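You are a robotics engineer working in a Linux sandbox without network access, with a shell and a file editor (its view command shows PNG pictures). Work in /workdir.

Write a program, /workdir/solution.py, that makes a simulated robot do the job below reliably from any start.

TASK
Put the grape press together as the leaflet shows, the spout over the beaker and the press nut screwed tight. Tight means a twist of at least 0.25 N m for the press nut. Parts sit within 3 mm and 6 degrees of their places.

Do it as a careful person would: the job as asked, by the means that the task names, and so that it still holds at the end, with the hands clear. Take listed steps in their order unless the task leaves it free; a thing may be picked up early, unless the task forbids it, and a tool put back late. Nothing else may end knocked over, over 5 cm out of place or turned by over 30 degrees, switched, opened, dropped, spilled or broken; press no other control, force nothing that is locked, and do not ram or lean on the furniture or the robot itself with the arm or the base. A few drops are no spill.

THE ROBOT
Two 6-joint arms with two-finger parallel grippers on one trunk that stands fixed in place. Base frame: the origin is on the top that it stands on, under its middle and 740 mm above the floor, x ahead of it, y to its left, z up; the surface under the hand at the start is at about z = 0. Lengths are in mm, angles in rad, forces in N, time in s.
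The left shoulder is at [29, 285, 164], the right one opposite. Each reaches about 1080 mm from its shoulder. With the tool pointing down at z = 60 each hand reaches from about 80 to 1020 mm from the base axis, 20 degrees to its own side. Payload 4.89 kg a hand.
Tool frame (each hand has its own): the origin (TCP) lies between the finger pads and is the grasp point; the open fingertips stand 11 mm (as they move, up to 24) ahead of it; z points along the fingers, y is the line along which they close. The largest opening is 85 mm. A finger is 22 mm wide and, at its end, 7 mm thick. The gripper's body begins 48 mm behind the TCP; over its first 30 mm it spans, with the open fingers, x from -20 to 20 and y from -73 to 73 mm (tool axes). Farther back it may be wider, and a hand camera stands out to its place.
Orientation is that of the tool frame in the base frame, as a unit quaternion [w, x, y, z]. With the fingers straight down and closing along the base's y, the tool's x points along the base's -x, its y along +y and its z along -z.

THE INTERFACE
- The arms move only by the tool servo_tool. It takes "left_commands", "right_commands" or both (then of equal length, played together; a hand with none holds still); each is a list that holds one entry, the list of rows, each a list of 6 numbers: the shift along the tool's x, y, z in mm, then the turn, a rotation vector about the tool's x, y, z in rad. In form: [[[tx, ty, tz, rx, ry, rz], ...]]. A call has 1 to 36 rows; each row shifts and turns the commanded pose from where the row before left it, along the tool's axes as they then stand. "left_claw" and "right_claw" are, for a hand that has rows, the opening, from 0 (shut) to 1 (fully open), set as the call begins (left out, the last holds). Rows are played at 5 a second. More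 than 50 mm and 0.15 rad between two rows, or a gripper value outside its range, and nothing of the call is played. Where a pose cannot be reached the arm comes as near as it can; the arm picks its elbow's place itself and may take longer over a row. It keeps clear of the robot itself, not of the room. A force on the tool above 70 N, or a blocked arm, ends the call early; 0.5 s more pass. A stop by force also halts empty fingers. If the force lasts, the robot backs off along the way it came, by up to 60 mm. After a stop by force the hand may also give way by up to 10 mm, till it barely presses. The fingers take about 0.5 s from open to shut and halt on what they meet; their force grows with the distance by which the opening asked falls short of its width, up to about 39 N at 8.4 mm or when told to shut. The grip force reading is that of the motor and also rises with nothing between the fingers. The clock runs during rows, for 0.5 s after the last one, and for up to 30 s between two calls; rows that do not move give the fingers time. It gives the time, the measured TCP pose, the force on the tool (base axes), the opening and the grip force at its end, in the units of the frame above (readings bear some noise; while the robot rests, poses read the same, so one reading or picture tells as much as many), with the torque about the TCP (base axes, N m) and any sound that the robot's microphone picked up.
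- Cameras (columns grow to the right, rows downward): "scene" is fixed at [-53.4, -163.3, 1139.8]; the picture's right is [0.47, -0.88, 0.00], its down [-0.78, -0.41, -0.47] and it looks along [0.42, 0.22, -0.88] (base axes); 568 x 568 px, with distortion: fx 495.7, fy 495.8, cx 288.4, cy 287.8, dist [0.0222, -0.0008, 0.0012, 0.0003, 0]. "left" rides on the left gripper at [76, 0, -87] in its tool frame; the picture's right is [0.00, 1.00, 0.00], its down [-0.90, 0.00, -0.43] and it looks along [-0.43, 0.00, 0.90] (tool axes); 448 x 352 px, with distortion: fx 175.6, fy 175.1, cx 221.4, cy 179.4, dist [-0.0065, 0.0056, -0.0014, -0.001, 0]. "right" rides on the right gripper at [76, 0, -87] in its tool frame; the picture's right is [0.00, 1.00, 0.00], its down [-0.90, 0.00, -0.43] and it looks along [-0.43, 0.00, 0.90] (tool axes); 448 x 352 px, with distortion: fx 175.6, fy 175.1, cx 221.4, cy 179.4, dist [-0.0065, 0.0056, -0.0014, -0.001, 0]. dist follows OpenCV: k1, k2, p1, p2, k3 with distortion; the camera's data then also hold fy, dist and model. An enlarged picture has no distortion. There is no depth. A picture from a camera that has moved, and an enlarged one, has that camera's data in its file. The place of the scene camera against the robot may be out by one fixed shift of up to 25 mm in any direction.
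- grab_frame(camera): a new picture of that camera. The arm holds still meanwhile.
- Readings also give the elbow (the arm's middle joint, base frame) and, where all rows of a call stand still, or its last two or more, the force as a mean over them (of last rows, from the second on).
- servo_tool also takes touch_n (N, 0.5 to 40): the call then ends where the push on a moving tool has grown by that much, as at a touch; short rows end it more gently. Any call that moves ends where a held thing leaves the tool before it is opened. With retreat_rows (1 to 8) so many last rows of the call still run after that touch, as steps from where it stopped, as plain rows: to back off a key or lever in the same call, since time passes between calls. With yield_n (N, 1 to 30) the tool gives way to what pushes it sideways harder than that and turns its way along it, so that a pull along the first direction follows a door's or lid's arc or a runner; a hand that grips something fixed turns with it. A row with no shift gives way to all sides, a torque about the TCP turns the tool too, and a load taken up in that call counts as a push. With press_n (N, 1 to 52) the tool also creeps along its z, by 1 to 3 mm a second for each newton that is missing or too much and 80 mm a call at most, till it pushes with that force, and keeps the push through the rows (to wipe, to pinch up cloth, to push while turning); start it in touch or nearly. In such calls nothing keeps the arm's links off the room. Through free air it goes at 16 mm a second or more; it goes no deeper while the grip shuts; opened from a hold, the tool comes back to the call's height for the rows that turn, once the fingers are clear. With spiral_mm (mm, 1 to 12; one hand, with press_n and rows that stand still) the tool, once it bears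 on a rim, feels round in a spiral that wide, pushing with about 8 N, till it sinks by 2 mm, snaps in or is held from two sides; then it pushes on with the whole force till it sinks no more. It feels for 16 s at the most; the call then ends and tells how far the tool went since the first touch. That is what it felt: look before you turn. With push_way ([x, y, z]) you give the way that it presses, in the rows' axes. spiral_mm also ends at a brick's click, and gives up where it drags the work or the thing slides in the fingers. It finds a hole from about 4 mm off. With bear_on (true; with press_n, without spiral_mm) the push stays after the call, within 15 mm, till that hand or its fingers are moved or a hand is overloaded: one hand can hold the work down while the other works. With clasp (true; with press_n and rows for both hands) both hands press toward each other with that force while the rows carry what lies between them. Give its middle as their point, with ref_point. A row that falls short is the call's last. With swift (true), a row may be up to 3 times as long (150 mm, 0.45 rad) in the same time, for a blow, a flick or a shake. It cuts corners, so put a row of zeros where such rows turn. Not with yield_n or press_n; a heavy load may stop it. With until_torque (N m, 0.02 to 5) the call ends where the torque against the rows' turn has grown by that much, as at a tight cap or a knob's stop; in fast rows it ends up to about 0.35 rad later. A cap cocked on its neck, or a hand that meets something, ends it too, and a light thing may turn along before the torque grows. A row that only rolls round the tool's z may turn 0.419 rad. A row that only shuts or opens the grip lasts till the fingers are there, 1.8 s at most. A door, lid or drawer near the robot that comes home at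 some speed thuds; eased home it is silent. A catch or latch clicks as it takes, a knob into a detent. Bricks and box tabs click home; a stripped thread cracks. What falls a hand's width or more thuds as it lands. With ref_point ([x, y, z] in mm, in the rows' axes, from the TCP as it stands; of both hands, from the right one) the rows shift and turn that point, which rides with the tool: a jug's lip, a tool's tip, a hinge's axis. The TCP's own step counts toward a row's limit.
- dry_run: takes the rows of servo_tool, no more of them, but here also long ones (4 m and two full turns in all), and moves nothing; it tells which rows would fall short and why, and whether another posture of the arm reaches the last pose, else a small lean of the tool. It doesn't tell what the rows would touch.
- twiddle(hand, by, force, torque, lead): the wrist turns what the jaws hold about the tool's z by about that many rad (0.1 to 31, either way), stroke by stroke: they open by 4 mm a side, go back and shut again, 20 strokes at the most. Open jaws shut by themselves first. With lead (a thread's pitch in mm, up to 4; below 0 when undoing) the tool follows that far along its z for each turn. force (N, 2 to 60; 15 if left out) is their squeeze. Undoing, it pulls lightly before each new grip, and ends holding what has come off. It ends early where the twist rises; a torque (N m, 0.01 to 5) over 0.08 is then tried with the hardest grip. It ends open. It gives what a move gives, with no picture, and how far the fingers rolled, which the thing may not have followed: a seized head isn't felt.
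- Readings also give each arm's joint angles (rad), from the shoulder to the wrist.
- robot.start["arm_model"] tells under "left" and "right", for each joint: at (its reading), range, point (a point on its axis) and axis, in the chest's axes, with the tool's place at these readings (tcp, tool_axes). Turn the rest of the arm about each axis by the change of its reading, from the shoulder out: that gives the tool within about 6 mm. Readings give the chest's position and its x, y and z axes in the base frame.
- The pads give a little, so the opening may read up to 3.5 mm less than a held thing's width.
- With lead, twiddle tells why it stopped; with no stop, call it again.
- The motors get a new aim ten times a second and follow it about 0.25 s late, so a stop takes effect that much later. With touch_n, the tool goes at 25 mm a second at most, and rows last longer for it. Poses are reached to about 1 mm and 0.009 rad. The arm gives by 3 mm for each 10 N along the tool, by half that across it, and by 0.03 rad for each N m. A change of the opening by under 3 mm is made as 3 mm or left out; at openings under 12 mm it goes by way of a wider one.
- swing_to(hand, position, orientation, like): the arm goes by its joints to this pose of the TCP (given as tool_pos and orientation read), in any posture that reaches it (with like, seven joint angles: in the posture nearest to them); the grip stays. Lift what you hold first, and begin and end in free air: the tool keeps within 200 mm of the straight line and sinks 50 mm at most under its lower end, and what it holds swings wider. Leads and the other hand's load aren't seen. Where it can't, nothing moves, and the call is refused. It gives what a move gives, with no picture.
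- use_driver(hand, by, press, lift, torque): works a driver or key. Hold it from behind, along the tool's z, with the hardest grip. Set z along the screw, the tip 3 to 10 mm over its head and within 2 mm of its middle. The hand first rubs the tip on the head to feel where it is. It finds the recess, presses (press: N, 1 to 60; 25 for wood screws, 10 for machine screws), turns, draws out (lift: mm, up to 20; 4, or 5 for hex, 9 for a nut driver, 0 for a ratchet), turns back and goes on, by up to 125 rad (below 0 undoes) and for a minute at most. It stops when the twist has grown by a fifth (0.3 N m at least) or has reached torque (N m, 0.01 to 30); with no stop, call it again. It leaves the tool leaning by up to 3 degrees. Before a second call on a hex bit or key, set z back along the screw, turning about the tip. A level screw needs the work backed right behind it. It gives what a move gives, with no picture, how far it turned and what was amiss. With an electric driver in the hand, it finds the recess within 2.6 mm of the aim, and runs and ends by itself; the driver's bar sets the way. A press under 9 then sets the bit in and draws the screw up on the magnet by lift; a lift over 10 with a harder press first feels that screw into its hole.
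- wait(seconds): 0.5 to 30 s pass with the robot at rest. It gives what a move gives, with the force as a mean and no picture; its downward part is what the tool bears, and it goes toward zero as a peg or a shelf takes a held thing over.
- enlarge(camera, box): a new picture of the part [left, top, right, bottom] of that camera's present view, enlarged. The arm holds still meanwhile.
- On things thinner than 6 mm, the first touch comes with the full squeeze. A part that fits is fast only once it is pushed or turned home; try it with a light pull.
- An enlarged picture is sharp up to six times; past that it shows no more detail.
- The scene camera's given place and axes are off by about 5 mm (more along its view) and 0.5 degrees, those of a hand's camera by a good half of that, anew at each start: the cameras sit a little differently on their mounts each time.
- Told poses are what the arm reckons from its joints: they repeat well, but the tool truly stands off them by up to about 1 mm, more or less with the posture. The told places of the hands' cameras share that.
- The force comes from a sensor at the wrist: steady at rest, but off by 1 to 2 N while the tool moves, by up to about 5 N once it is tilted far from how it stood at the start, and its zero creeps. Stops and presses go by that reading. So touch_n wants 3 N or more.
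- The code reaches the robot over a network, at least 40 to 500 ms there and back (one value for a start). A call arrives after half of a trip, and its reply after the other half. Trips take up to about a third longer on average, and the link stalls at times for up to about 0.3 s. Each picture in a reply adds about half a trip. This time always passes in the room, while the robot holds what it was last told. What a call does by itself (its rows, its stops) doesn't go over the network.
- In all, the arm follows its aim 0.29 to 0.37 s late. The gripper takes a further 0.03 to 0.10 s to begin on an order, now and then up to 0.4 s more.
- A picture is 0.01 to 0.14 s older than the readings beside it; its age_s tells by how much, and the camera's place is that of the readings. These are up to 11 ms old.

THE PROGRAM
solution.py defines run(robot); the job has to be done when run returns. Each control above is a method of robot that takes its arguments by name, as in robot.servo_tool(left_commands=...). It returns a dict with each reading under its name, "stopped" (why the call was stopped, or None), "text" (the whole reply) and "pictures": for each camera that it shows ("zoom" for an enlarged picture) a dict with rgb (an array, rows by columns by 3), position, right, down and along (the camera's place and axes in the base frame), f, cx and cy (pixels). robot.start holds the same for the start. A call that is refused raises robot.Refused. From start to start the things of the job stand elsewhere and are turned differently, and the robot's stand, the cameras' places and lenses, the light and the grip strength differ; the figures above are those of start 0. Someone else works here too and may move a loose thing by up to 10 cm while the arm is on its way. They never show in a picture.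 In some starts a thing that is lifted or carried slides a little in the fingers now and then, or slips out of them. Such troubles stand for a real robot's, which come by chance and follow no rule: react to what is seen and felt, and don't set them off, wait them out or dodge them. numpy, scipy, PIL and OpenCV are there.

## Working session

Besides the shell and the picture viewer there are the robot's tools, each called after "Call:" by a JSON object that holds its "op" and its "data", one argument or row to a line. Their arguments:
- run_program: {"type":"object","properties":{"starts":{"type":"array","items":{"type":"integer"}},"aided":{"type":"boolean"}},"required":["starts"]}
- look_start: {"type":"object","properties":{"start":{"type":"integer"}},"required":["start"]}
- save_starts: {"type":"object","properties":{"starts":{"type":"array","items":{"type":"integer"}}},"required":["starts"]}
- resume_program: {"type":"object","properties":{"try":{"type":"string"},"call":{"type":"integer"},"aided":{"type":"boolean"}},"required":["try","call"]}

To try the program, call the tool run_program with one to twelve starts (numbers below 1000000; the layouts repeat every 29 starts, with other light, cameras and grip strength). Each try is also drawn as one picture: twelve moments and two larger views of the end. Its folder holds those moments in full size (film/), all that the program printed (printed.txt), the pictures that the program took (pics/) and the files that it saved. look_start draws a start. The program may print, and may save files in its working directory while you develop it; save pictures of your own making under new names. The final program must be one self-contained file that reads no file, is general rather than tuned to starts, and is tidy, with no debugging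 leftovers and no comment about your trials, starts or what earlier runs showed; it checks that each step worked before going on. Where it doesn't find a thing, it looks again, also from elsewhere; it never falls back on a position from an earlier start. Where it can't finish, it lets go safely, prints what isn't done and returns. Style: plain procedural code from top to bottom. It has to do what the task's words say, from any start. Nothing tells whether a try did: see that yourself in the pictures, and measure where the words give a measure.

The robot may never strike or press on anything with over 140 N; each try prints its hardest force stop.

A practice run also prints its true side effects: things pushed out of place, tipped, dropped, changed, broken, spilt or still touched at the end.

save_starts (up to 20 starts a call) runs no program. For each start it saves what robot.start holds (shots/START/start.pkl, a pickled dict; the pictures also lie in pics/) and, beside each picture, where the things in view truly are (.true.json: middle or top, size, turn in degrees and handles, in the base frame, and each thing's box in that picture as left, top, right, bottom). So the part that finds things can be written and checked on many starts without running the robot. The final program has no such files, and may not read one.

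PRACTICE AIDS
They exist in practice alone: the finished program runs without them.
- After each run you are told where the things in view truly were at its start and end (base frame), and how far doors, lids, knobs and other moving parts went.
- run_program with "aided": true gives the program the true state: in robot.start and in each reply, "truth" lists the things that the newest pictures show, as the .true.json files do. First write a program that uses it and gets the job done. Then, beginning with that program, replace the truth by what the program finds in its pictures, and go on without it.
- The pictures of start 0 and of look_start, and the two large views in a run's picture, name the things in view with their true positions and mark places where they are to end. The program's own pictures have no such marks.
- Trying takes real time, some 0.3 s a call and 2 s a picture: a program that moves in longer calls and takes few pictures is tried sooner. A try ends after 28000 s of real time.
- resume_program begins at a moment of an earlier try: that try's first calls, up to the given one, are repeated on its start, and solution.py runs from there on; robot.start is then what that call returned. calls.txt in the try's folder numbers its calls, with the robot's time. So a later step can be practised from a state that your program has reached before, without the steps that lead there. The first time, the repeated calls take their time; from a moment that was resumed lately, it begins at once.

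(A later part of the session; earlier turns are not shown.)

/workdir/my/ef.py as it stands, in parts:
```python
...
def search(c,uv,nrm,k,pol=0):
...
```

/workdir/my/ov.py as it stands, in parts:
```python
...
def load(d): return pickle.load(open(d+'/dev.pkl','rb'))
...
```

Call:
{"op": "run_program", "data": {
  "starts": [151,152,153,154,155,156,157,158,159,160,161,162],
  "aided": false
}}

```text
start 151: the program ran to its end; ended at 1476 s after 783 calls; force stops 0; side effects: none; picture: runs/051_start151/film.png
truly, at the start (base frame, mm): press stand middle [391.0, 134.0, 112.0], turned -88.0 degrees; juice pan middle [440.0, 462.0, 27.0], turned -2.0 degrees; top hoop middle [220.0, 524.0, 21.0], turned -43.0 degrees; enamel beaker middle [497.0, 280.0, 38.0], turned -165.0 degrees; thrust washer middle [248.0, 377.0, 25.0], turned -92.0 degrees; stave middle [440.0, -48.0, 64.0], turned -90.0 degrees; stave middle [440.0, -104.0, 64.0], turned -90.0 degrees; stave middle [440.0, -160.0, 64.0], turned -90.0 degrees; stave middle [440.0, -216.0, 64.0], turned -90.0 degrees; stave middle [440.0, -272.0, 64.0], turned -90.0 degrees; stave middle [495.0, -48.0, 64.0], turned -90.0 degrees; stave middle [495.0, -104.0, 64.0], turned -90.0 degrees; stave middle [495.0, -160.0, 64.0], turned -90.0 degrees; stave middle [495.0, -216.0, 64.0], turned -90.0 degrees; stave middle [495.0, -272.0, 64.0], turned -90.0 degrees; strainer disc middle [345.0, -75.0, 23.0], turned -90.0 degrees
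truly, at the end (base frame, mm): press stand middle [391.0, 134.0, 112.0], turned -89.0 degrees; juice pan middle [416.0, 134.0, 87.0], turned -88.0 degrees; top hoop middle [431.0, 135.0, 173.0], turned -131.0 degrees; enamel beaker middle [305.0, 131.0, 39.0], turned -164.0 degrees; thrust washer middle [431.0, 135.0, 201.0], turned -149.0 degrees; stave middle [388.0, 164.0, 129.0], turned -124.0 degrees; stave middle [414.0, 184.0, 129.0], turned -161.0 degrees; stave middle [446.0, 185.0, 129.0], turned 163.0 degrees; stave middle [472.0, 166.0, 129.0], turned -52.0 degrees; stave middle [483.0, 135.0, 129.0], turned -89.0 degrees; stave middle [474.0, 105.0, 129.0], turned -124.0 degrees; stave middle [449.0, 85.0, 129.0], turned -161.0 degrees; stave middle [416.0, 84.0, 129.0], turned 164.0 degrees; stave middle [390.0, 102.0, 129.0], turned -53.0 degrees; stave middle [379.0, 132.0, 129.0], turned -88.0 degrees; strainer disc middle [431.0, 134.0, 91.0], turned -21.0 degrees
block: the right hand was stopped in row 4 (right hand): the held thing left the tool; the commanded pose is now the measured one
The press is put together and its nut is tight.

start 152: the program ran to its end; ended at 1361 s after 750 calls; force stops 0; side effects: none; picture: runs/051_start152/film.png
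truly, at the start (base frame, mm): press stand middle [350.0, 70.0, 112.0], turned -90.0 degrees; juice pan middle [446.0, 414.0, 27.0], turned -178.0 degrees; enamel beaker middle [479.0, 242.0, 38.0], turned -87.0 degrees; thrust washer middle [246.0, 299.0, 25.0], turned -87.0 degrees; stave middle [432.0, -92.0, 64.0], turned -83.0 degrees; stave middle [439.0, -147.0, 64.0], turned -83.0 degrees; stave middle [446.0, -203.0, 64.0], turned -83.0 degrees; stave middle [453.0, -258.0, 64.0], turned -83.0 degrees; stave middle [460.0, -314.0, 64.0], turned -83.0 degrees; stave middle [487.0, -85.0, 64.0], turned -83.0 degrees; stave middle [494.0, -140.0, 64.0], turned -83.0 degrees; stave middle [501.0, -196.0, 64.0], turned -83.0 degrees; stave middle [508.0, -252.0, 64.0], turned -83.0 degrees; stave middle [515.0, -307.0, 64.0], turned -83.0 degrees; strainer disc middle [342.0, -130.0, 23.0], turned -83.0 degrees; pressing plate middle [342.0, -294.0, 42.0], turned 5.0 degrees
truly, at the end (base frame, mm): press stand middle [350.0, 70.0, 112.0], turned -90.0 degrees; juice pan middle [375.0, 71.0, 87.0], turned -91.0 degrees; top hoop middle [390.0, 71.0, 173.0], turned 145.0 degrees; enamel beaker middle [264.0, 70.0, 39.0], turned -93.0 degrees; thrust washer middle [390.0, 71.0, 201.0], turned -143.0 degrees; stave middle [347.0, 102.0, 129.0], turned -126.0 degrees; stave middle [374.0, 121.0, 129.0], turned -162.0 degrees; stave middle [406.0, 120.0, 129.0], turned 161.0 degrees; stave middle [432.0, 101.0, 129.0], turned 126.0 degrees; stave middle [442.0, 70.0, 129.0], turned 90.0 degrees; stave middle [431.0, 40.0, 129.0], turned -126.0 degrees; stave middle [405.0, 21.0, 129.0], turned -163.0 degrees; stave middle [373.0, 21.0, 129.0], turned 162.0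 degrees; stave middle [347.0, 40.0, 129.0], turned 125.0 degrees; stave middle [337.0, 71.0, 129.0], turned 89.0 degrees; strainer disc middle [390.0, 71.0, 91.0], turned -24.0 degrees
The press is put together and its nut is tight.

start 153: the program ran to its end; ended at 1912 s after 929 calls; force stops 0; side effects: none; picture: runs/051_start153/film.png
truly, at the start (base frame, mm): press stand middle [339.0, 83.0, 112.0], turned -97.0 degrees; juice pan middle [421.0, 416.0, 27.0], turned 1.0 degrees; top hoop middle [234.0, 480.0, 23.0], turned -116.0 degrees; enamel beaker middle [462.0, 258.0, 38.0], turned -89.0 degrees; thrust washer middle [232.0, 324.0, 25.0], turned -89.0 degrees; stave middle [440.0, -107.0, 64.0], turned -90.0 degrees; stave middle [440.0, -163.0, 64.0], turned -90.0 degrees; stave middle [440.0, -219.0, 64.0], turned -90.0 degrees; stave middle [440.0, -275.0, 64.0], turned -90.0 degrees; stave middle [439.0, -331.0, 64.0], turned -90.0 degrees; stave middle [495.0, -107.0, 64.0], turned -90.0 degrees; stave middle [495.0, -163.0, 64.0], turned -90.0 degrees; stave middle [495.0, -219.0, 64.0], turned -90.0 degrees; stave middle [495.0, -275.0, 64.0], turned -90.0 degrees; stave middle [494.0, -331.0, 64.0], turned -90.0 degrees; strainer disc middle [345.0, -133.0, 23.0], turned -90.0 degrees
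truly, at the end (base frame, mm): press stand middle [339.0, 83.0, 112.0], turned -97.0 degrees; juice pan middle [364.0, 79.0, 87.0], turned -96.0 degrees; top hoop middle [377.0, 78.0, 173.0], turned -154.0 degrees; enamel beaker middle [254.0, 94.0, 39.0], turned -97.0 degrees; thrust washer middle [379.0, 79.0, 201.0], turned -145.0 degrees; stave middle [368.0, 129.0, 129.0], turned -168.0 degrees; stave middle [400.0, 125.0, 129.0], turned 156.0 degrees; stave middle [424.0, 103.0, 129.0], turned -60.0 degrees; stave middle [431.0, 72.0, 129.0], turned -96.0 degrees; stave middle [418.0, 42.0, 129.0], turned -132.0 degrees; stave middle [340.0, 113.0, 129.0], turned -132.0 degrees; stave middle [390.0, 26.0, 129.0], turned -168.0 degrees; stave middle [357.0, 30.0, 129.0], turned 156.0 degrees; stave middle [333.0, 52.0, 129.0], turned -60.0 degrees; stave middle [326.0, 83.0, 129.0], turned 84.0 degrees; strainer disc middle [378.0, 78.0, 91.0], turned -28.0 degrees
pan: the left hand was stopped in row 6 (left hand): the held thing left the tool; the commanded pose is now the measured one
stave: the right hand was stopped in row 6 (right hand): the held thing left the tool; the commanded pose is now the measured one
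plate: the right hand was stopped in row 4 (right hand): the held thing left the tool; the commanded pose is now the measured one
The press is put together and its nut is tight.

start 154: the program ran to its end; ended at 1367 s after 768 calls; force stops 0; side effects: none; picture: runs/051_start154/film.png
truly, at the start (base frame, mm): press stand middle [326.0, 31.0, 112.0], turned -87.0 degrees; juice pan middle [395.0, 372.0, 27.0], turned -3.0 degrees; top hoop middle [224.0, 427.0, 23.0], turned 103.0 degrees; enamel beaker middle [455.0, 194.0, 38.0], turned 6.0 degrees; thrust washer middle [202.0, 290.0, 25.0], turned -93.0 degrees; stave middle [393.0, -148.0, 64.0], turned -85.0 degrees; stave middle [397.0, -204.0, 64.0], turned -85.0 degrees; stave middle [402.0, -260.0, 64.0], turned -85.0 degrees; stave middle [407.0, -316.0, 64.0], turned -85.0 degrees; stave middle [412.0, -372.0, 64.0], turned -85.0 degrees; stave middle [447.0, -144.0, 64.0], turned -85.0 degrees; stave middle [452.0, -200.0, 64.0], turned -85.0 degrees; stave middle [457.0, -255.0, 64.0], turned -85.0 degrees; stave middle [462.0, -311.0, 64.0], turned -85.0 degrees; stave middle [467.0, -367.0, 64.0], turned -85.0 degrees; strainer disc middle [300.0, -183.0, 23.0], turned -85.0 degrees
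truly, at the end (base frame, mm): press stand middle [326.0, 32.0, 112.0], turned -87.0 degrees; juice pan middle [352.0, 34.0, 87.0], turned -88.0 degrees; top hoop middle [365.0, 34.0, 173.0], turned 62.0 degrees; enamel beaker middle [240.0, 28.0, 39.0], turned 21.0 degrees; thrust washer middle [365.0, 34.0, 201.0], turned -104.0 degrees; stave middle [323.0, 63.0, 129.0], turned -124.0 degrees; stave middle [348.0, 83.0, 129.0], turned -160.0 degrees; stave middle [381.0, 85.0, 129.0], turned 164.0 degrees; stave middle [408.0, 67.0, 129.0], turned 128.0 degrees; stave middle [419.0, 36.0, 129.0], turned 92.0 degrees; stave middle [410.0, 5.0, 129.0], turned -123.0 degrees; stave middle [385.0, -15.0, 129.0], turned -159.0 degrees; stave middle [352.0, -16.0, 129.0], turned 165.0 degrees; stave middle [325.0, 2.0, 129.0], turned 128.0 degrees; stave middle [314.0, 32.0, 129.0], turned 93.0 degrees; strainer disc middle [366.0, 33.0, 91.0], turned 7.0 degrees
block: the fingers missed the block
The press is put together and its nut is tight.

start 155: the program ran to its end; ended at 1826 s after 981 calls; force stops 0; side effects: none; picture: runs/051_start155/film.png
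truly, at the start (base frame, mm): press stand middle [335.0, 75.0, 112.0], turned -84.0 degrees; juice pan middle [426.0, 434.0, 27.0], turned 6.0 degrees; enamel beaker middle [536.0, 79.0, 24.0], turned 74.0 degrees; thrust washer middle [246.0, 324.0, 25.0], turned -84.0 degrees; stave middle [456.0, -108.0, 64.0], turned -89.0 degrees; stave middle [457.0, -164.0, 64.0], turned -89.0 degrees; stave middle [458.0, -220.0, 64.0], turned -89.0 degrees; stave middle [459.0, -276.0, 64.0], turned -89.0 degrees; stave middle [460.0, -332.0, 64.0], turned -89.0 degrees; stave middle [511.0, -107.0, 64.0], turned -89.0 degrees; stave middle [512.0, -163.0, 64.0], turned -89.0 degrees; stave middle [513.0, -219.0, 64.0], turned -89.0 degrees; stave middle [514.0, -275.0, 64.0], turned -89.0 degrees; stave middle [515.0, -331.0, 64.0], turned -89.0 degrees; strainer disc middle [362.0, -136.0, 23.0], turned -89.0 degrees; pressing plate middle [303.0, -354.0, 42.0], turned -89.0 degrees
truly, at the end (base frame, mm): press stand middle [335.0, 76.0, 112.0], turned -84.0 degrees; juice pan middle [361.0, 78.0, 87.0], turned -85.0 degrees; top hoop middle [375.0, 79.0, 173.0], turned -78.0 degrees; enamel beaker middle [249.0, 67.0, 39.0], turned 110.0 degrees; thrust washer middle [375.0, 79.0, 201.0], turned -63.0 degrees; stave middle [355.0, 128.0, 129.0], turned -157.0 degrees; stave middle [387.0, 131.0, 129.0], turned 167.0 degrees; stave middle [415.0, 114.0, 129.0], turned -48.0 degrees; stave middle [427.0, 84.0, 129.0], turned -85.0 degrees; stave middle [420.0, 53.0, 129.0], turned 59.0 degrees; stave middle [396.0, 32.0, 129.0], turned -157.0 degrees; stave middle [364.0, 28.0, 129.0], turned 167.0 degrees; stave middle [336.0, 45.0, 129.0], turned -49.0 degrees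; stave middle [323.0, 75.0, 129.0], turned 95.0 degrees; stave middle [330.0, 107.0, 129.0], turned -121.0 degrees; strainer disc middle [375.0, 80.0, 91.0], turned -18.0 degrees
pan: the pan is no longer where it was
stave: the right hand was stopped in row 17 (right hand): the held thing left the tool; the commanded pose is now the measured one
hoop: the left hand was stopped in row 3 (left hand): the held thing left the tool; the commanded pose is now the measured one
block: the right hand was stopped in row 5 (right hand): the held thing left the tool; the commanded pose is now the measured one
The press is put together and its nut is tight.

start 156: the program ran to its end; ended at 1353 s after 765 calls; force stops 0; side effects: none; picture: runs/051_start156/film.png
truly, at the start (base frame, mm): press stand middle [282.0, 134.0, 112.0], turned -89.0 degrees; juice pan middle [383.0, 553.0, 27.0], turned -92.0 degrees; enamel beaker middle [437.0, 310.0, 38.0], turned 146.0 degrees; stave middle [390.0, -48.0, 64.0], turned -90.0 degrees; stave middle [390.0, -104.0, 64.0], turned -90.0 degrees; stave middle [390.0, -160.0, 64.0], turned -90.0 degrees; stave middle [390.0, -216.0, 64.0], turned -90.0 degrees; stave middle [390.0, -272.0, 64.0], turned -90.0 degrees; stave middle [445.0, -48.0, 64.0], turned -90.0 degrees; stave middle [445.0, -104.0, 64.0], turned -90.0 degrees; stave middle [445.0, -160.0, 64.0], turned -90.0 degrees; stave middle [445.0, -216.0, 64.0], turned -90.0 degrees; stave middle [445.0, -272.0, 64.0], turned -90.0 degrees; strainer disc middle [295.0, -75.0, 23.0], turned -90.0 degrees; pressing plate middle [273.0, -309.0, 42.0], turned 14.0 degrees; press nut middle [312.0, 302.0, 26.0], turned -19.0 degrees
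truly, at the end (base frame, mm): press stand middle [282.0, 134.0, 112.0], turned -89.0 degrees; juice pan middle [308.0, 135.0, 87.0], turned -88.0 degrees; top hoop middle [323.0, 136.0, 173.0], turned 20.0 degrees; enamel beaker middle [197.0, 133.0, 39.0], turned 142.0 degrees; thrust washer middle [323.0, 134.0, 201.0], turned -101.0 degrees; stave middle [279.0, 165.0, 129.0], turned 56.0 degrees; stave middle [305.0, 185.0, 129.0], turned -160.0 degrees; stave middle [337.0, 186.0, 129.0], turned 164.0 degrees; stave middle [364.0, 168.0, 129.0], turned -51.0 degrees; stave middle [375.0, 137.0, 129.0], turned -88.0 degrees; stave middle [366.0, 106.0, 129.0], turned -124.0 degrees; stave middle [341.0, 86.0, 129.0], turned -160.0 degrees; stave middle [308.0, 85.0, 129.0], turned 164.0 degrees; stave middle [282.0, 103.0, 129.0], turned -52.0 degrees; stave middle [271.0, 134.0, 129.0], turned -88.0 degrees; strainer disc middle [322.0, 134.0, 91.0], turned -42.0 degrees
The press is put together and its nut is tight.

start 157: the program ran to its end; ended at 1439 s after 769 calls; force stops 0; side effects: none; picture: runs/051_start157/film.png
truly, at the start (base frame, mm): press stand middle [339.0, 72.0, 112.0], turned -93.0 degrees; juice pan middle [431.0, 425.0, 27.0], turned 3.0 degrees; top hoop middle [214.0, 470.0, 21.0], turned 180.0 degrees; enamel beaker middle [497.0, 237.0, 38.0], turned -88.0 degrees; thrust washer middle [247.0, 324.0, 25.0], turned -87.0 degrees; stave middle [426.0, -97.0, 64.0], turned -88.0 degrees; stave middle [427.0, -152.0, 64.0], turned -88.0 degrees; stave middle [429.0, -208.0, 64.0], turned -88.0 degrees; stave middle [431.0, -264.0, 64.0], turned -88.0 degrees; stave middle [433.0, -320.0, 64.0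], turned -88.0 degrees; stave middle [481.0, -95.0, 64.0], turned -88.0 degrees; stave middle [482.0, -151.0, 64.0], turned -88.0 degrees; stave middle [484.0, -207.0, 64.0], turned -88.0 degrees; stave middle [486.0, -263.0, 64.0], turned -88.0 degrees; stave middle [488.0, -319.0, 64.0], turned -88.0 degrees; strainer disc middle [332.0, -127.0, 23.0], turned -88.0 degrees
truly, at the end (base frame, mm): press stand middle [339.0, 72.0, 112.0], turned -93.0 degrees; juice pan middle [364.0, 71.0, 87.0], turned -92.0 degrees; top hoop middle [378.0, 70.0, 173.0], turned 139.0 degrees; enamel beaker middle [253.0, 76.0, 39.0], turned -94.0 degrees; thrust washer middle [379.0, 70.0, 201.0], turned -41.0 degrees; stave middle [338.0, 103.0, 129.0], turned -128.0 degrees; stave middle [365.0, 121.0, 129.0], turned -164.0 degrees; stave middle [397.0, 120.0, 129.0], turned 159.0 degrees; stave middle [423.0, 99.0, 129.0], turned -56.0 degrees; stave middle [431.0, 68.0, 129.0], turned 88.0 degrees; stave middle [420.0, 38.0, 129.0], turned -129.0 degrees; stave middle [393.0, 20.0, 129.0], turned -164.0 degrees; stave middle [361.0, 21.0, 129.0], turned 160.0 degrees; stave middle [336.0, 41.0, 129.0], turned -57.0 degrees; stave middle [327.0, 73.0, 129.0], turned 87.0 degrees; strainer disc middle [378.0, 70.0, 91.0], turned -25.0 degrees
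pan: the pan is no longer where it was
The press is put together and its nut is tight.

start 158: the program ran to its end; ended at 1480 s after 802 calls; force stops 0; side effects: none; picture: runs/051_start158/film.png
truly, at the start (base frame, mm): press stand middle [343.0, 74.0, 112.0], turned -88.0 degrees; juice pan middle [442.0, 410.0, 27.0], turned 2.0 degrees; top hoop middle [213.0, 503.0, 18.0], turned -159.0 degrees; enamel beaker middle [468.0, 257.0, 38.0], turned 26.0 degrees; thrust washer middle [254.0, 314.0, 25.0], turned -88.0 degrees; stave middle [464.0, -100.0, 64.0], turned -90.0 degrees; stave middle [464.0, -156.0, 64.0], turned -90.0 degrees; stave middle [464.0, -212.0, 64.0], turned -90.0 degrees; stave middle [464.0, -268.0, 64.0], turned -90.0 degrees; stave middle [464.0, -324.0, 64.0], turned -90.0 degrees; stave middle [519.0, -100.0, 64.0], turned -90.0 degrees; stave middle [519.0, -156.0, 64.0], turned -90.0 degrees; stave middle [519.0, -212.0, 64.0], turned -90.0 degrees; stave middle [519.0, -268.0, 64.0], turned -90.0 degrees; stave middle [519.0, -324.0, 64.0], turned -90.0 degrees; strainer disc middle [369.0, -127.0, 23.0], turned -90.0 degrees
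truly, at the end (base frame, mm): press stand middle [343.0, 74.0, 112.0], turned -88.0 degrees; juice pan middle [369.0, 76.0, 87.0], turned -88.0 degrees; top hoop middle [384.0, 76.0, 173.0], turned 127.0 degrees; enamel beaker middle [257.0, 71.0, 39.0], turned 26.0 degrees; thrust washer middle [383.0, 76.0, 201.0], turned -135.0 degrees; stave middle [340.0, 106.0, 129.0], turned -124.0 degrees; stave middle [366.0, 126.0, 129.0], turned -160.0 degrees; stave middle [398.0, 127.0, 129.0], turned 164.0 degrees; stave middle [425.0, 109.0, 129.0], turned -52.0 degrees; stave middle [436.0, 78.0, 129.0], turned 92.0 degrees; stave middle [427.0, 47.0, 129.0], turned -124.0 degrees; stave middle [402.0, 27.0, 129.0], turned -160.0 degrees; stave middle [369.0, 27.0, 129.0], turned 164.0 degrees; stave middle [342.0, 44.0, 129.0], turned -52.0 degrees; stave middle [331.0, 75.0, 129.0], turned 92.0 degrees; strainer disc middle [383.0, 76.0, 91.0], turned -35.0 degrees
pan: the fingers met something beside the pan
block: the right hand was stopped in row 5 (right hand): the held thing left the tool; the commanded pose is now the measured one
The press is put together and its nut is tight.

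start 159: the program ran to its end; ended at 1401 s after 741 calls; force stops 0; side effects: none; picture: runs/051_start159/film.png
truly, at the start (base frame, mm): press stand middle [357.0, 71.0, 112.0], turned -92.0 degrees; juice pan middle [421.0, 409.0, 27.0], turned 2.0 degrees; top hoop middle [206.0, 430.0, 23.0], turned -157.0 degrees; enamel beaker middle [493.0, 246.0, 38.0], turned 89.0 degrees; thrust washer middle [235.0, 312.0, 25.0], turned -88.0 degrees; stave middle [427.0, -87.0, 64.0], turned -89.0 degrees; stave middle [428.0, -143.0, 64.0], turned -89.0 degrees; stave middle [429.0, -199.0, 64.0], turned -89.0 degrees; stave middle [429.0, -255.0, 64.0], turned -89.0 degrees; stave middle [430.0, -311.0, 64.0], turned -89.0 degrees; stave middle [482.0, -87.0, 64.0], turned -89.0 degrees; stave middle [483.0, -143.0, 64.0], turned -89.0 degrees; stave middle [483.0, -199.0, 64.0], turned -89.0 degrees; stave middle [484.0, -255.0, 64.0], turned -89.0 degrees; stave middle [485.0, -311.0, 64.0], turned -89.0 degrees; strainer disc middle [312.0, -116.0, 23.0], turned -2.0 degrees
truly, at the end (base frame, mm): press stand middle [357.0, 71.0, 112.0], turned -92.0 degrees; juice pan middle [383.0, 69.0, 87.0], turned -92.0 degrees; top hoop middle [398.0, 69.0, 173.0], turned -104.0 degrees; enamel beaker middle [272.0, 74.0, 39.0], turned 86.0 degrees; thrust washer middle [397.0, 69.0, 201.0], turned -122.0 degrees; stave middle [357.0, 100.0, 129.0], turned -128.0 degrees; stave middle [384.0, 118.0, 129.0], turned -164.0 degrees; stave middle [416.0, 117.0, 129.0], turned 160.0 degrees; stave middle [442.0, 98.0, 129.0], turned -56.0 degrees; stave middle [451.0, 66.0, 129.0], turned 88.0 degrees; stave middle [439.0, 36.0, 129.0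], turned -128.0 degrees; stave middle [412.0, 18.0, 129.0], turned -164.0 degrees; stave middle [380.0, 19.0, 129.0], turned 160.0 degrees; stave middle [355.0, 39.0, 129.0], turned -56.0 degrees; stave middle [346.0, 70.0, 129.0], turned 88.0 degrees; strainer disc middle [398.0, 68.0, 91.0], turned -25.0 degrees
The press is put together and its nut is tight.

start 160: the program ran to its end; ended at 1485 s after 774 calls; force stops 0; side effects: none; picture: runs/051_start160/film.png
truly, at the start (base frame, mm): press stand middle [350.0, 70.0, 112.0], turned -90.0 degrees; juice pan middle [440.0, 400.0, 27.0], turned 0.0 degrees; top hoop middle [225.0, 507.0, 18.0], turned 58.0 degrees; enamel beaker middle [431.0, 214.0, 38.0], turned -52.0 degrees; thrust washer middle [250.0, 310.0, 25.0], turned -90.0 degrees; stave middle [466.0, -112.0, 64.0], turned -90.0 degrees; stave middle [466.0, -168.0, 64.0], turned -90.0 degrees; stave middle [466.0, -224.0, 64.0], turned -90.0 degrees; stave middle [465.0, -280.0, 64.0], turned -90.0 degrees; stave middle [465.0, -336.0, 64.0], turned -90.0 degrees; stave middle [521.0, -112.0, 64.0], turned -90.0 degrees; stave middle [521.0, -168.0, 64.0], turned -90.0 degrees; stave middle [521.0, -224.0, 64.0], turned -90.0 degrees; stave middle [520.0, -280.0, 64.0], turned -90.0 degrees; stave middle [520.0, -336.0, 64.0], turned -90.0 degrees; strainer disc middle [371.0, -138.0, 23.0], turned -90.0 degrees
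truly, at the end (base frame, mm): press stand middle [350.0, 70.0, 112.0], turned -90.0 degrees; juice pan middle [375.0, 69.0, 87.0], turned -90.0 degrees; top hoop middle [390.0, 71.0, 173.0], turned 0.0 degrees; enamel beaker middle [265.0, 69.0, 39.0], turned 112.0 degrees; thrust washer middle [390.0, 70.0, 201.0], turned -125.0 degrees; stave middle [347.0, 100.0, 129.0], turned -126.0 degrees; stave middle [373.0, 119.0, 129.0], turned -162.0 degrees; stave middle [406.0, 119.0, 129.0], turned 161.0 degrees; stave middle [432.0, 100.0, 129.0], turned -53.0 degrees; stave middle [442.0, 70.0, 129.0], turned 90.0 degrees; stave middle [432.0, 39.0, 129.0], turned -126.0 degrees; stave middle [406.0, 20.0, 129.0], turned -161.0 degrees; stave middle [374.0, 20.0, 129.0], turned 162.0 degrees; stave middle [347.0, 38.0, 129.0], turned -54.0 degrees; stave middle [337.0, 69.0, 129.0], turned 90.0 degrees; strainer disc middle [390.0, 69.0, 91.0], turned -21.0 degrees
beaker: the beaker is no longer where it was
The press is put together and its nut is tight.

start 161: the program ran to its end; ended at 1585 s after 834 calls; force stops 0; side effects: none; picture: runs/051_start161/film.png
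truly, at the start (base frame, mm): press stand middle [350.0, 70.0, 112.0], turned -90.0 degrees; juice pan middle [442.0, 411.0, 27.0], turned -174.0 degrees; enamel beaker middle [503.0, 252.0, 38.0], turned 71.0 degrees; thrust washer middle [250.0, 310.0, 25.0], turned -90.0 degrees; stave middle [436.0, -98.0, 64.0], turned -89.0 degrees; stave middle [437.0, -154.0, 64.0], turned -89.0 degrees; stave middle [438.0, -210.0, 64.0], turned -89.0 degrees; stave middle [439.0, -266.0, 64.0], turned -89.0 degrees; stave middle [440.0, -322.0, 64.0], turned -89.0 degrees; stave middle [491.0, -97.0, 64.0], turned -89.0 degrees; stave middle [492.0, -153.0, 64.0], turned -89.0 degrees; stave middle [493.0, -209.0, 64.0], turned -89.0 degrees; stave middle [494.0, -265.0, 64.0], turned -89.0 degrees; stave middle [495.0, -321.0, 64.0], turned -89.0 degrees; strainer disc middle [334.0, -131.0, 23.0], turned 159.0 degrees; pressing plate middle [343.0, -297.0, 42.0], turned 175.0 degrees
truly, at the end (base frame, mm): press stand middle [350.0, 70.0, 112.0], turned -90.0 degrees; juice pan middle [376.0, 70.0, 87.0], turned -89.0 degrees; top hoop middle [391.0, 71.0, 173.0], turned -59.0 degrees; enamel beaker middle [264.0, 70.0, 39.0], turned 73.0 degrees; thrust washer middle [390.0, 71.0, 201.0], turned -120.0 degrees; stave middle [348.0, 101.0, 129.0], turned -124.0 degrees; stave middle [374.0, 120.0, 129.0], turned -161.0 degrees; stave middle [406.0, 121.0, 129.0], turned 163.0 degrees; stave middle [432.0, 102.0, 129.0], turned -53.0 degrees; stave middle [443.0, 72.0, 129.0], turned 92.0 degrees; stave middle [434.0, 41.0, 129.0], turned -125.0 degrees; stave middle [408.0, 21.0, 129.0], turned -161.0 degrees; stave middle [376.0, 21.0, 129.0], turned 163.0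 degrees; stave middle [349.0, 39.0, 129.0], turned -54.0 degrees; stave middle [338.0, 70.0, 129.0], turned 91.0 degrees; strainer disc middle [391.0, 70.0, 91.0], turned -97.0 degrees
plate: the right hand was stopped in row 4 (right hand): the held thing left the tool; the commanded pose is now the measured one
The press is put together and its nut is tight.

start 162: the program ran to its end; ended at 1358 s after 733 calls; force stops 0; side effects: none; picture: runs/051_start162/film.png
truly, at the start (base frame, mm): press stand middle [310.0, 125.0, 112.0], turned -96.0 degrees; juice pan middle [392.0, 454.0, 27.0], turned 0.0 degrees; enamel beaker middle [406.0, 296.0, 38.0], turned -149.0 degrees; stave middle [390.0, -48.0, 64.0], turned -90.0 degrees; stave middle [390.0, -104.0, 64.0], turned -90.0 degrees; stave middle [390.0, -160.0, 64.0], turned -90.0 degrees; stave middle [390.0, -216.0, 64.0], turned -90.0 degrees; stave middle [390.0, -272.0, 64.0], turned -90.0 degrees; stave middle [445.0, -48.0, 64.0], turned -90.0 degrees; stave middle [445.0, -104.0, 64.0], turned -90.0 degrees; stave middle [445.0, -160.0, 64.0], turned -90.0 degrees; stave middle [445.0, -216.0, 64.0], turned -90.0 degrees; stave middle [445.0, -272.0, 64.0], turned -90.0 degrees; strainer disc middle [295.0, -75.0, 23.0], turned -90.0 degrees; pressing plate middle [296.0, -338.0, 36.0], turned 25.0 degrees; spacer block middle [174.0, -295.0, 25.0], turned 44.0 degrees
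truly, at the end (base frame, mm): press stand middle [310.0, 125.0, 112.0], turned -96.0 degrees; juice pan middle [335.0, 122.0, 87.0], turned -95.0 degrees; top hoop middle [349.0, 122.0, 173.0], turned 120.0 degrees; enamel beaker middle [225.0, 133.0, 39.0], turned -127.0 degrees; thrust washer middle [350.0, 121.0, 201.0], turned -88.0 degrees; stave middle [310.0, 155.0, 129.0], turned -131.0 degrees; stave middle [338.0, 172.0, 129.0], turned -167.0 degrees; stave middle [370.0, 169.0, 129.0], turned 156.0 degrees; stave middle [394.0, 147.0, 129.0], turned -59.0 degrees; stave middle [401.0, 116.0, 129.0], turned -95.0 degrees; stave middle [388.0, 86.0, 129.0], turned -131.0 degrees; stave middle [361.0, 70.0, 129.0], turned -167.0 degrees; stave middle [329.0, 73.0, 129.0], turned 157.0 degrees; stave middle [304.0, 94.0, 129.0], turned -60.0 degrees; stave middle [297.0, 126.0, 129.0], turned -96.0 degrees; strainer disc middle [350.0, 120.0, 91.0], turned 33.0 degrees
The press is put together and its nut is tight.
```

```bash
cd /workdir && cmp solution.py runs/051_start162/solution.py && echo same && python3 - <<'E'
import glob,cv2,numpy as np,re
T=[]
for s in range(151,163):
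    fs=sorted(glob.glob(f'runs/051_start{s}/pics/*_zoom.png'),key=lambda f:int(re.search(r'/(\d+)_zoom',f)[1]))
    row=[cv2.resize(cv2.imread(f),(300,236),interpolation=cv2.INTER_AREA) for f in fs[-2:]]
    cv2.putText(row[0],str(s),(6,22),0,0.7,(0,255,255),2); T.append(np.hstack(row))
cv2.imwrite('my/v.png',np.vstack([np.hstack(T[i:i+3]) for i in range(0,12,3)]))
E
cat my/crop.py | head -20
```

```text
same
import sys,glob,json,cv2,numpy as np
run,P,first,last=sys.argv[1],np.array(eval(sys.argv[2]),float),int(sys.argv[3]),int(sys.argv[4]); R=45
out=[]
for f in sorted(glob.glob(f'/workdir/runs/{run}/pics/*zoom.json'),key=lambda f:int(f.split('/')[-1].split('_')[0])):
    n=int(f.split('/')[-1].split('_')[0])
    if not first<=n<=last: continue
    d=json.load(open(f)); v=P-d['position']; z=v@d['along']
    u,w=d['cx']+d['f']*(v@d['right'])/z,d['cy']+d['f']*(v@d['down'])/z
    if z>0 and 10<u<438 and 10<w<342:
        s=d['f']*R/z; im=cv2.imread(f[:-4]+'png'); k=120/s
        c=cv2.warpAffine(im,np.array([[k,0,120-k*u],[0,k,120-k*w]]),(240,240),flags=cv2.INTER_CUBIC)
        cv2.putText(c,f'{n} {s/R:.1f}px/mm',(3,14),0,0.45,(0,255,255),1); out.append(c)
print(len(out)); out=out[:12]
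while len(out)%4: out.append(out[0]*0)
cv2.imwrite('/workdir/my/v.png',np.vstack([np.hstack(out[i:i+4]) for i in range(0,len(out),4)]))
```

View /workdir/my/v.png

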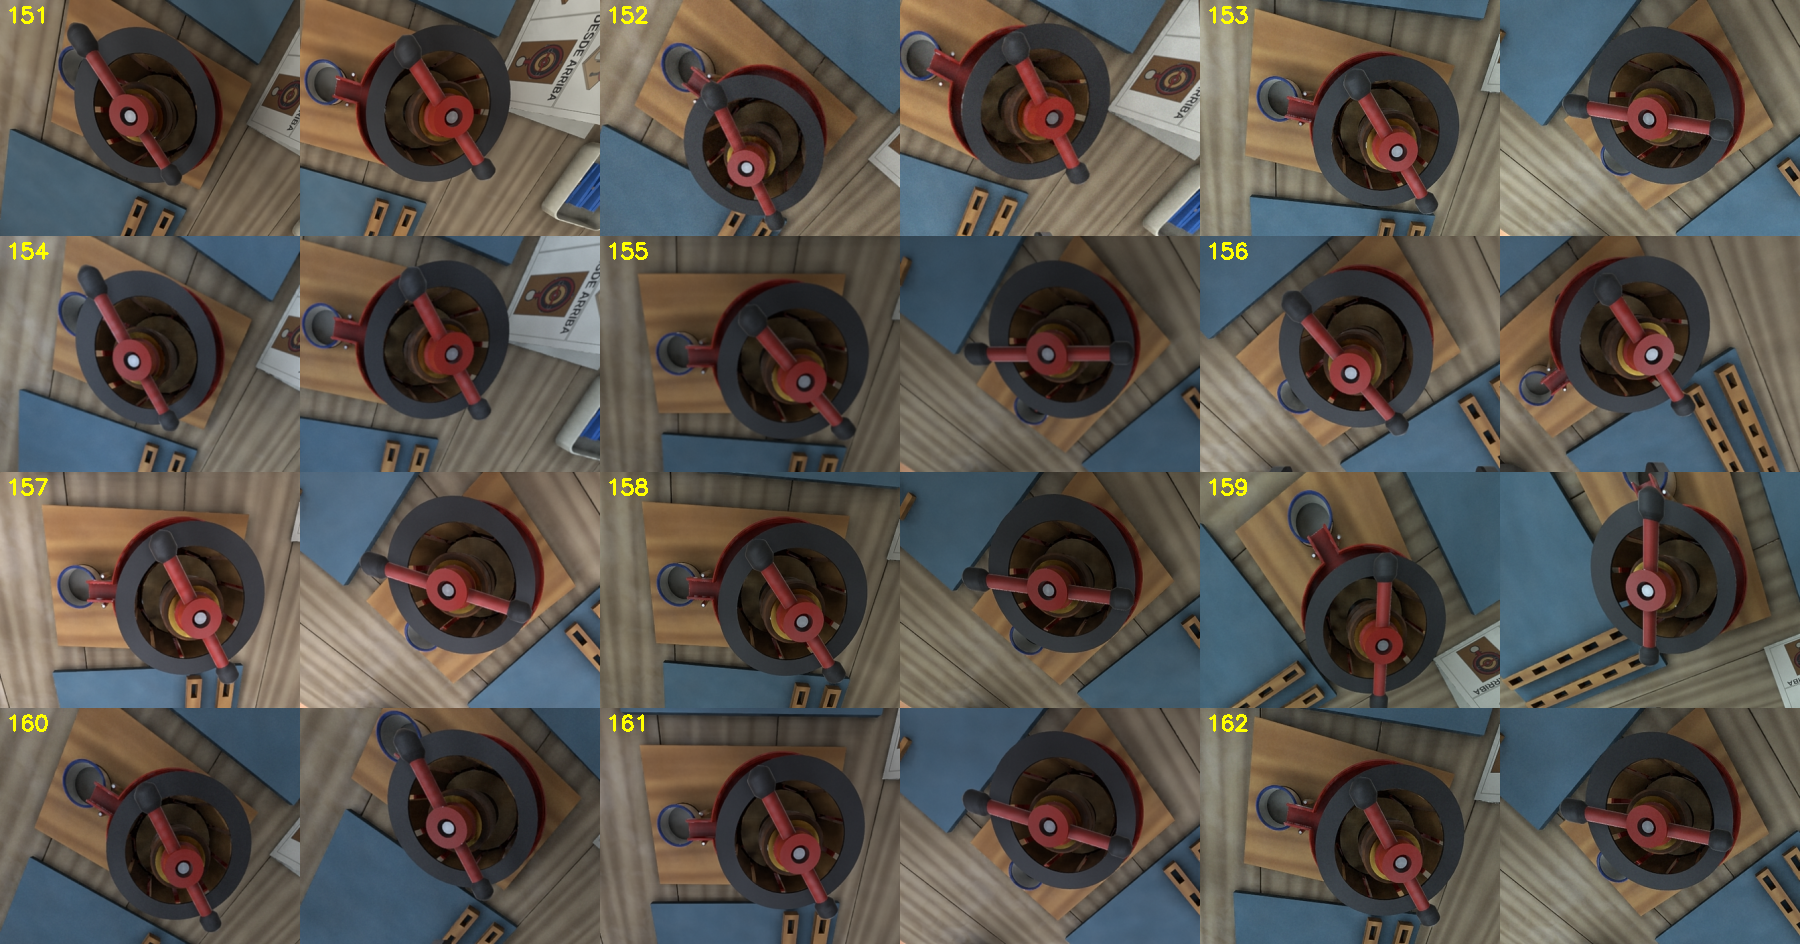

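```bash
cd /workdir && python3 - <<'E'
import glob,cv2,json,numpy as np,re
def pics(s):
    fs=sorted(glob.glob(f'runs/051_start{s}/pics/*_zoom.png'),key=lambda f:int(re.search(r'/(\d+)_zoom',f)[1]))
    return [(int(re.search(r'/(\d+)_zoom',f)[1]),f,json.load(open(f[:-3]+'json'))) for f in fs]
def tile(s,n,f):
    im=cv2.resize(cv2.imread(f),(200,157),interpolation=cv2.INTER_AREA); cv2.putText(im,f'{s}:{n}',(4,16),0,0.5,(0,255,255),1); return im
a=pics(158); b=pics(154)
T=[tile(158,n,f) for n,f,d in a[29:45]]+[tile(154,n,f) for n,f,d in b[-54:-22]]
cv2.imwrite('my/v.png',np.vstack([np.hstack(T[i:i+8]) for i in range(0,48,8)]))
E
```

```text
(no output)
```

View /workdir/my/v.png

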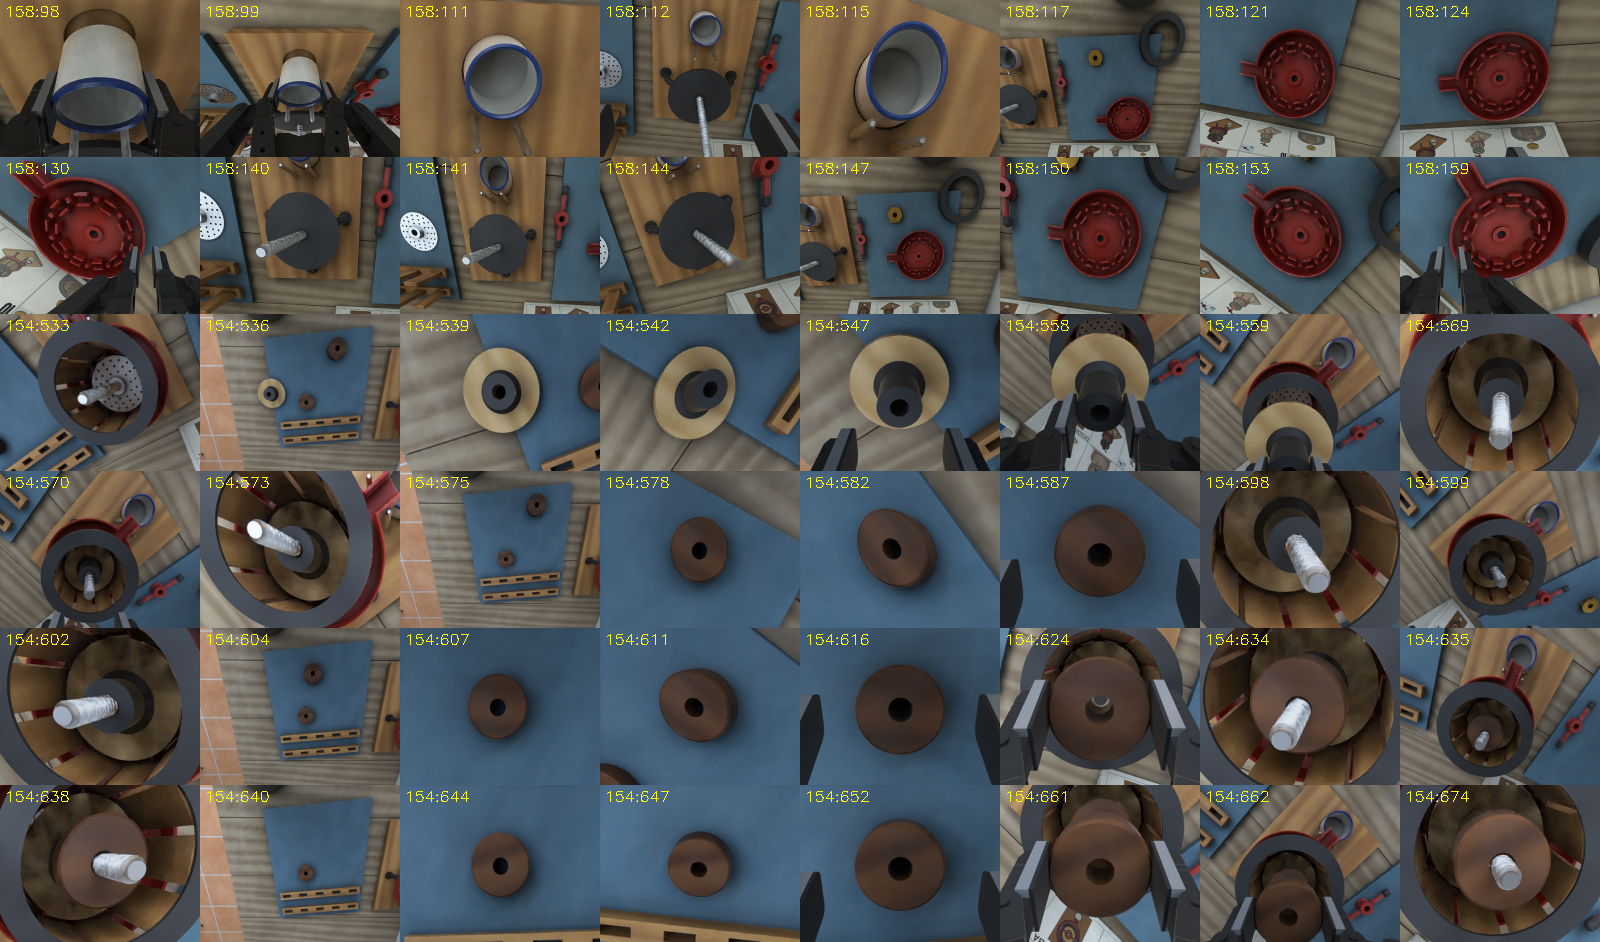

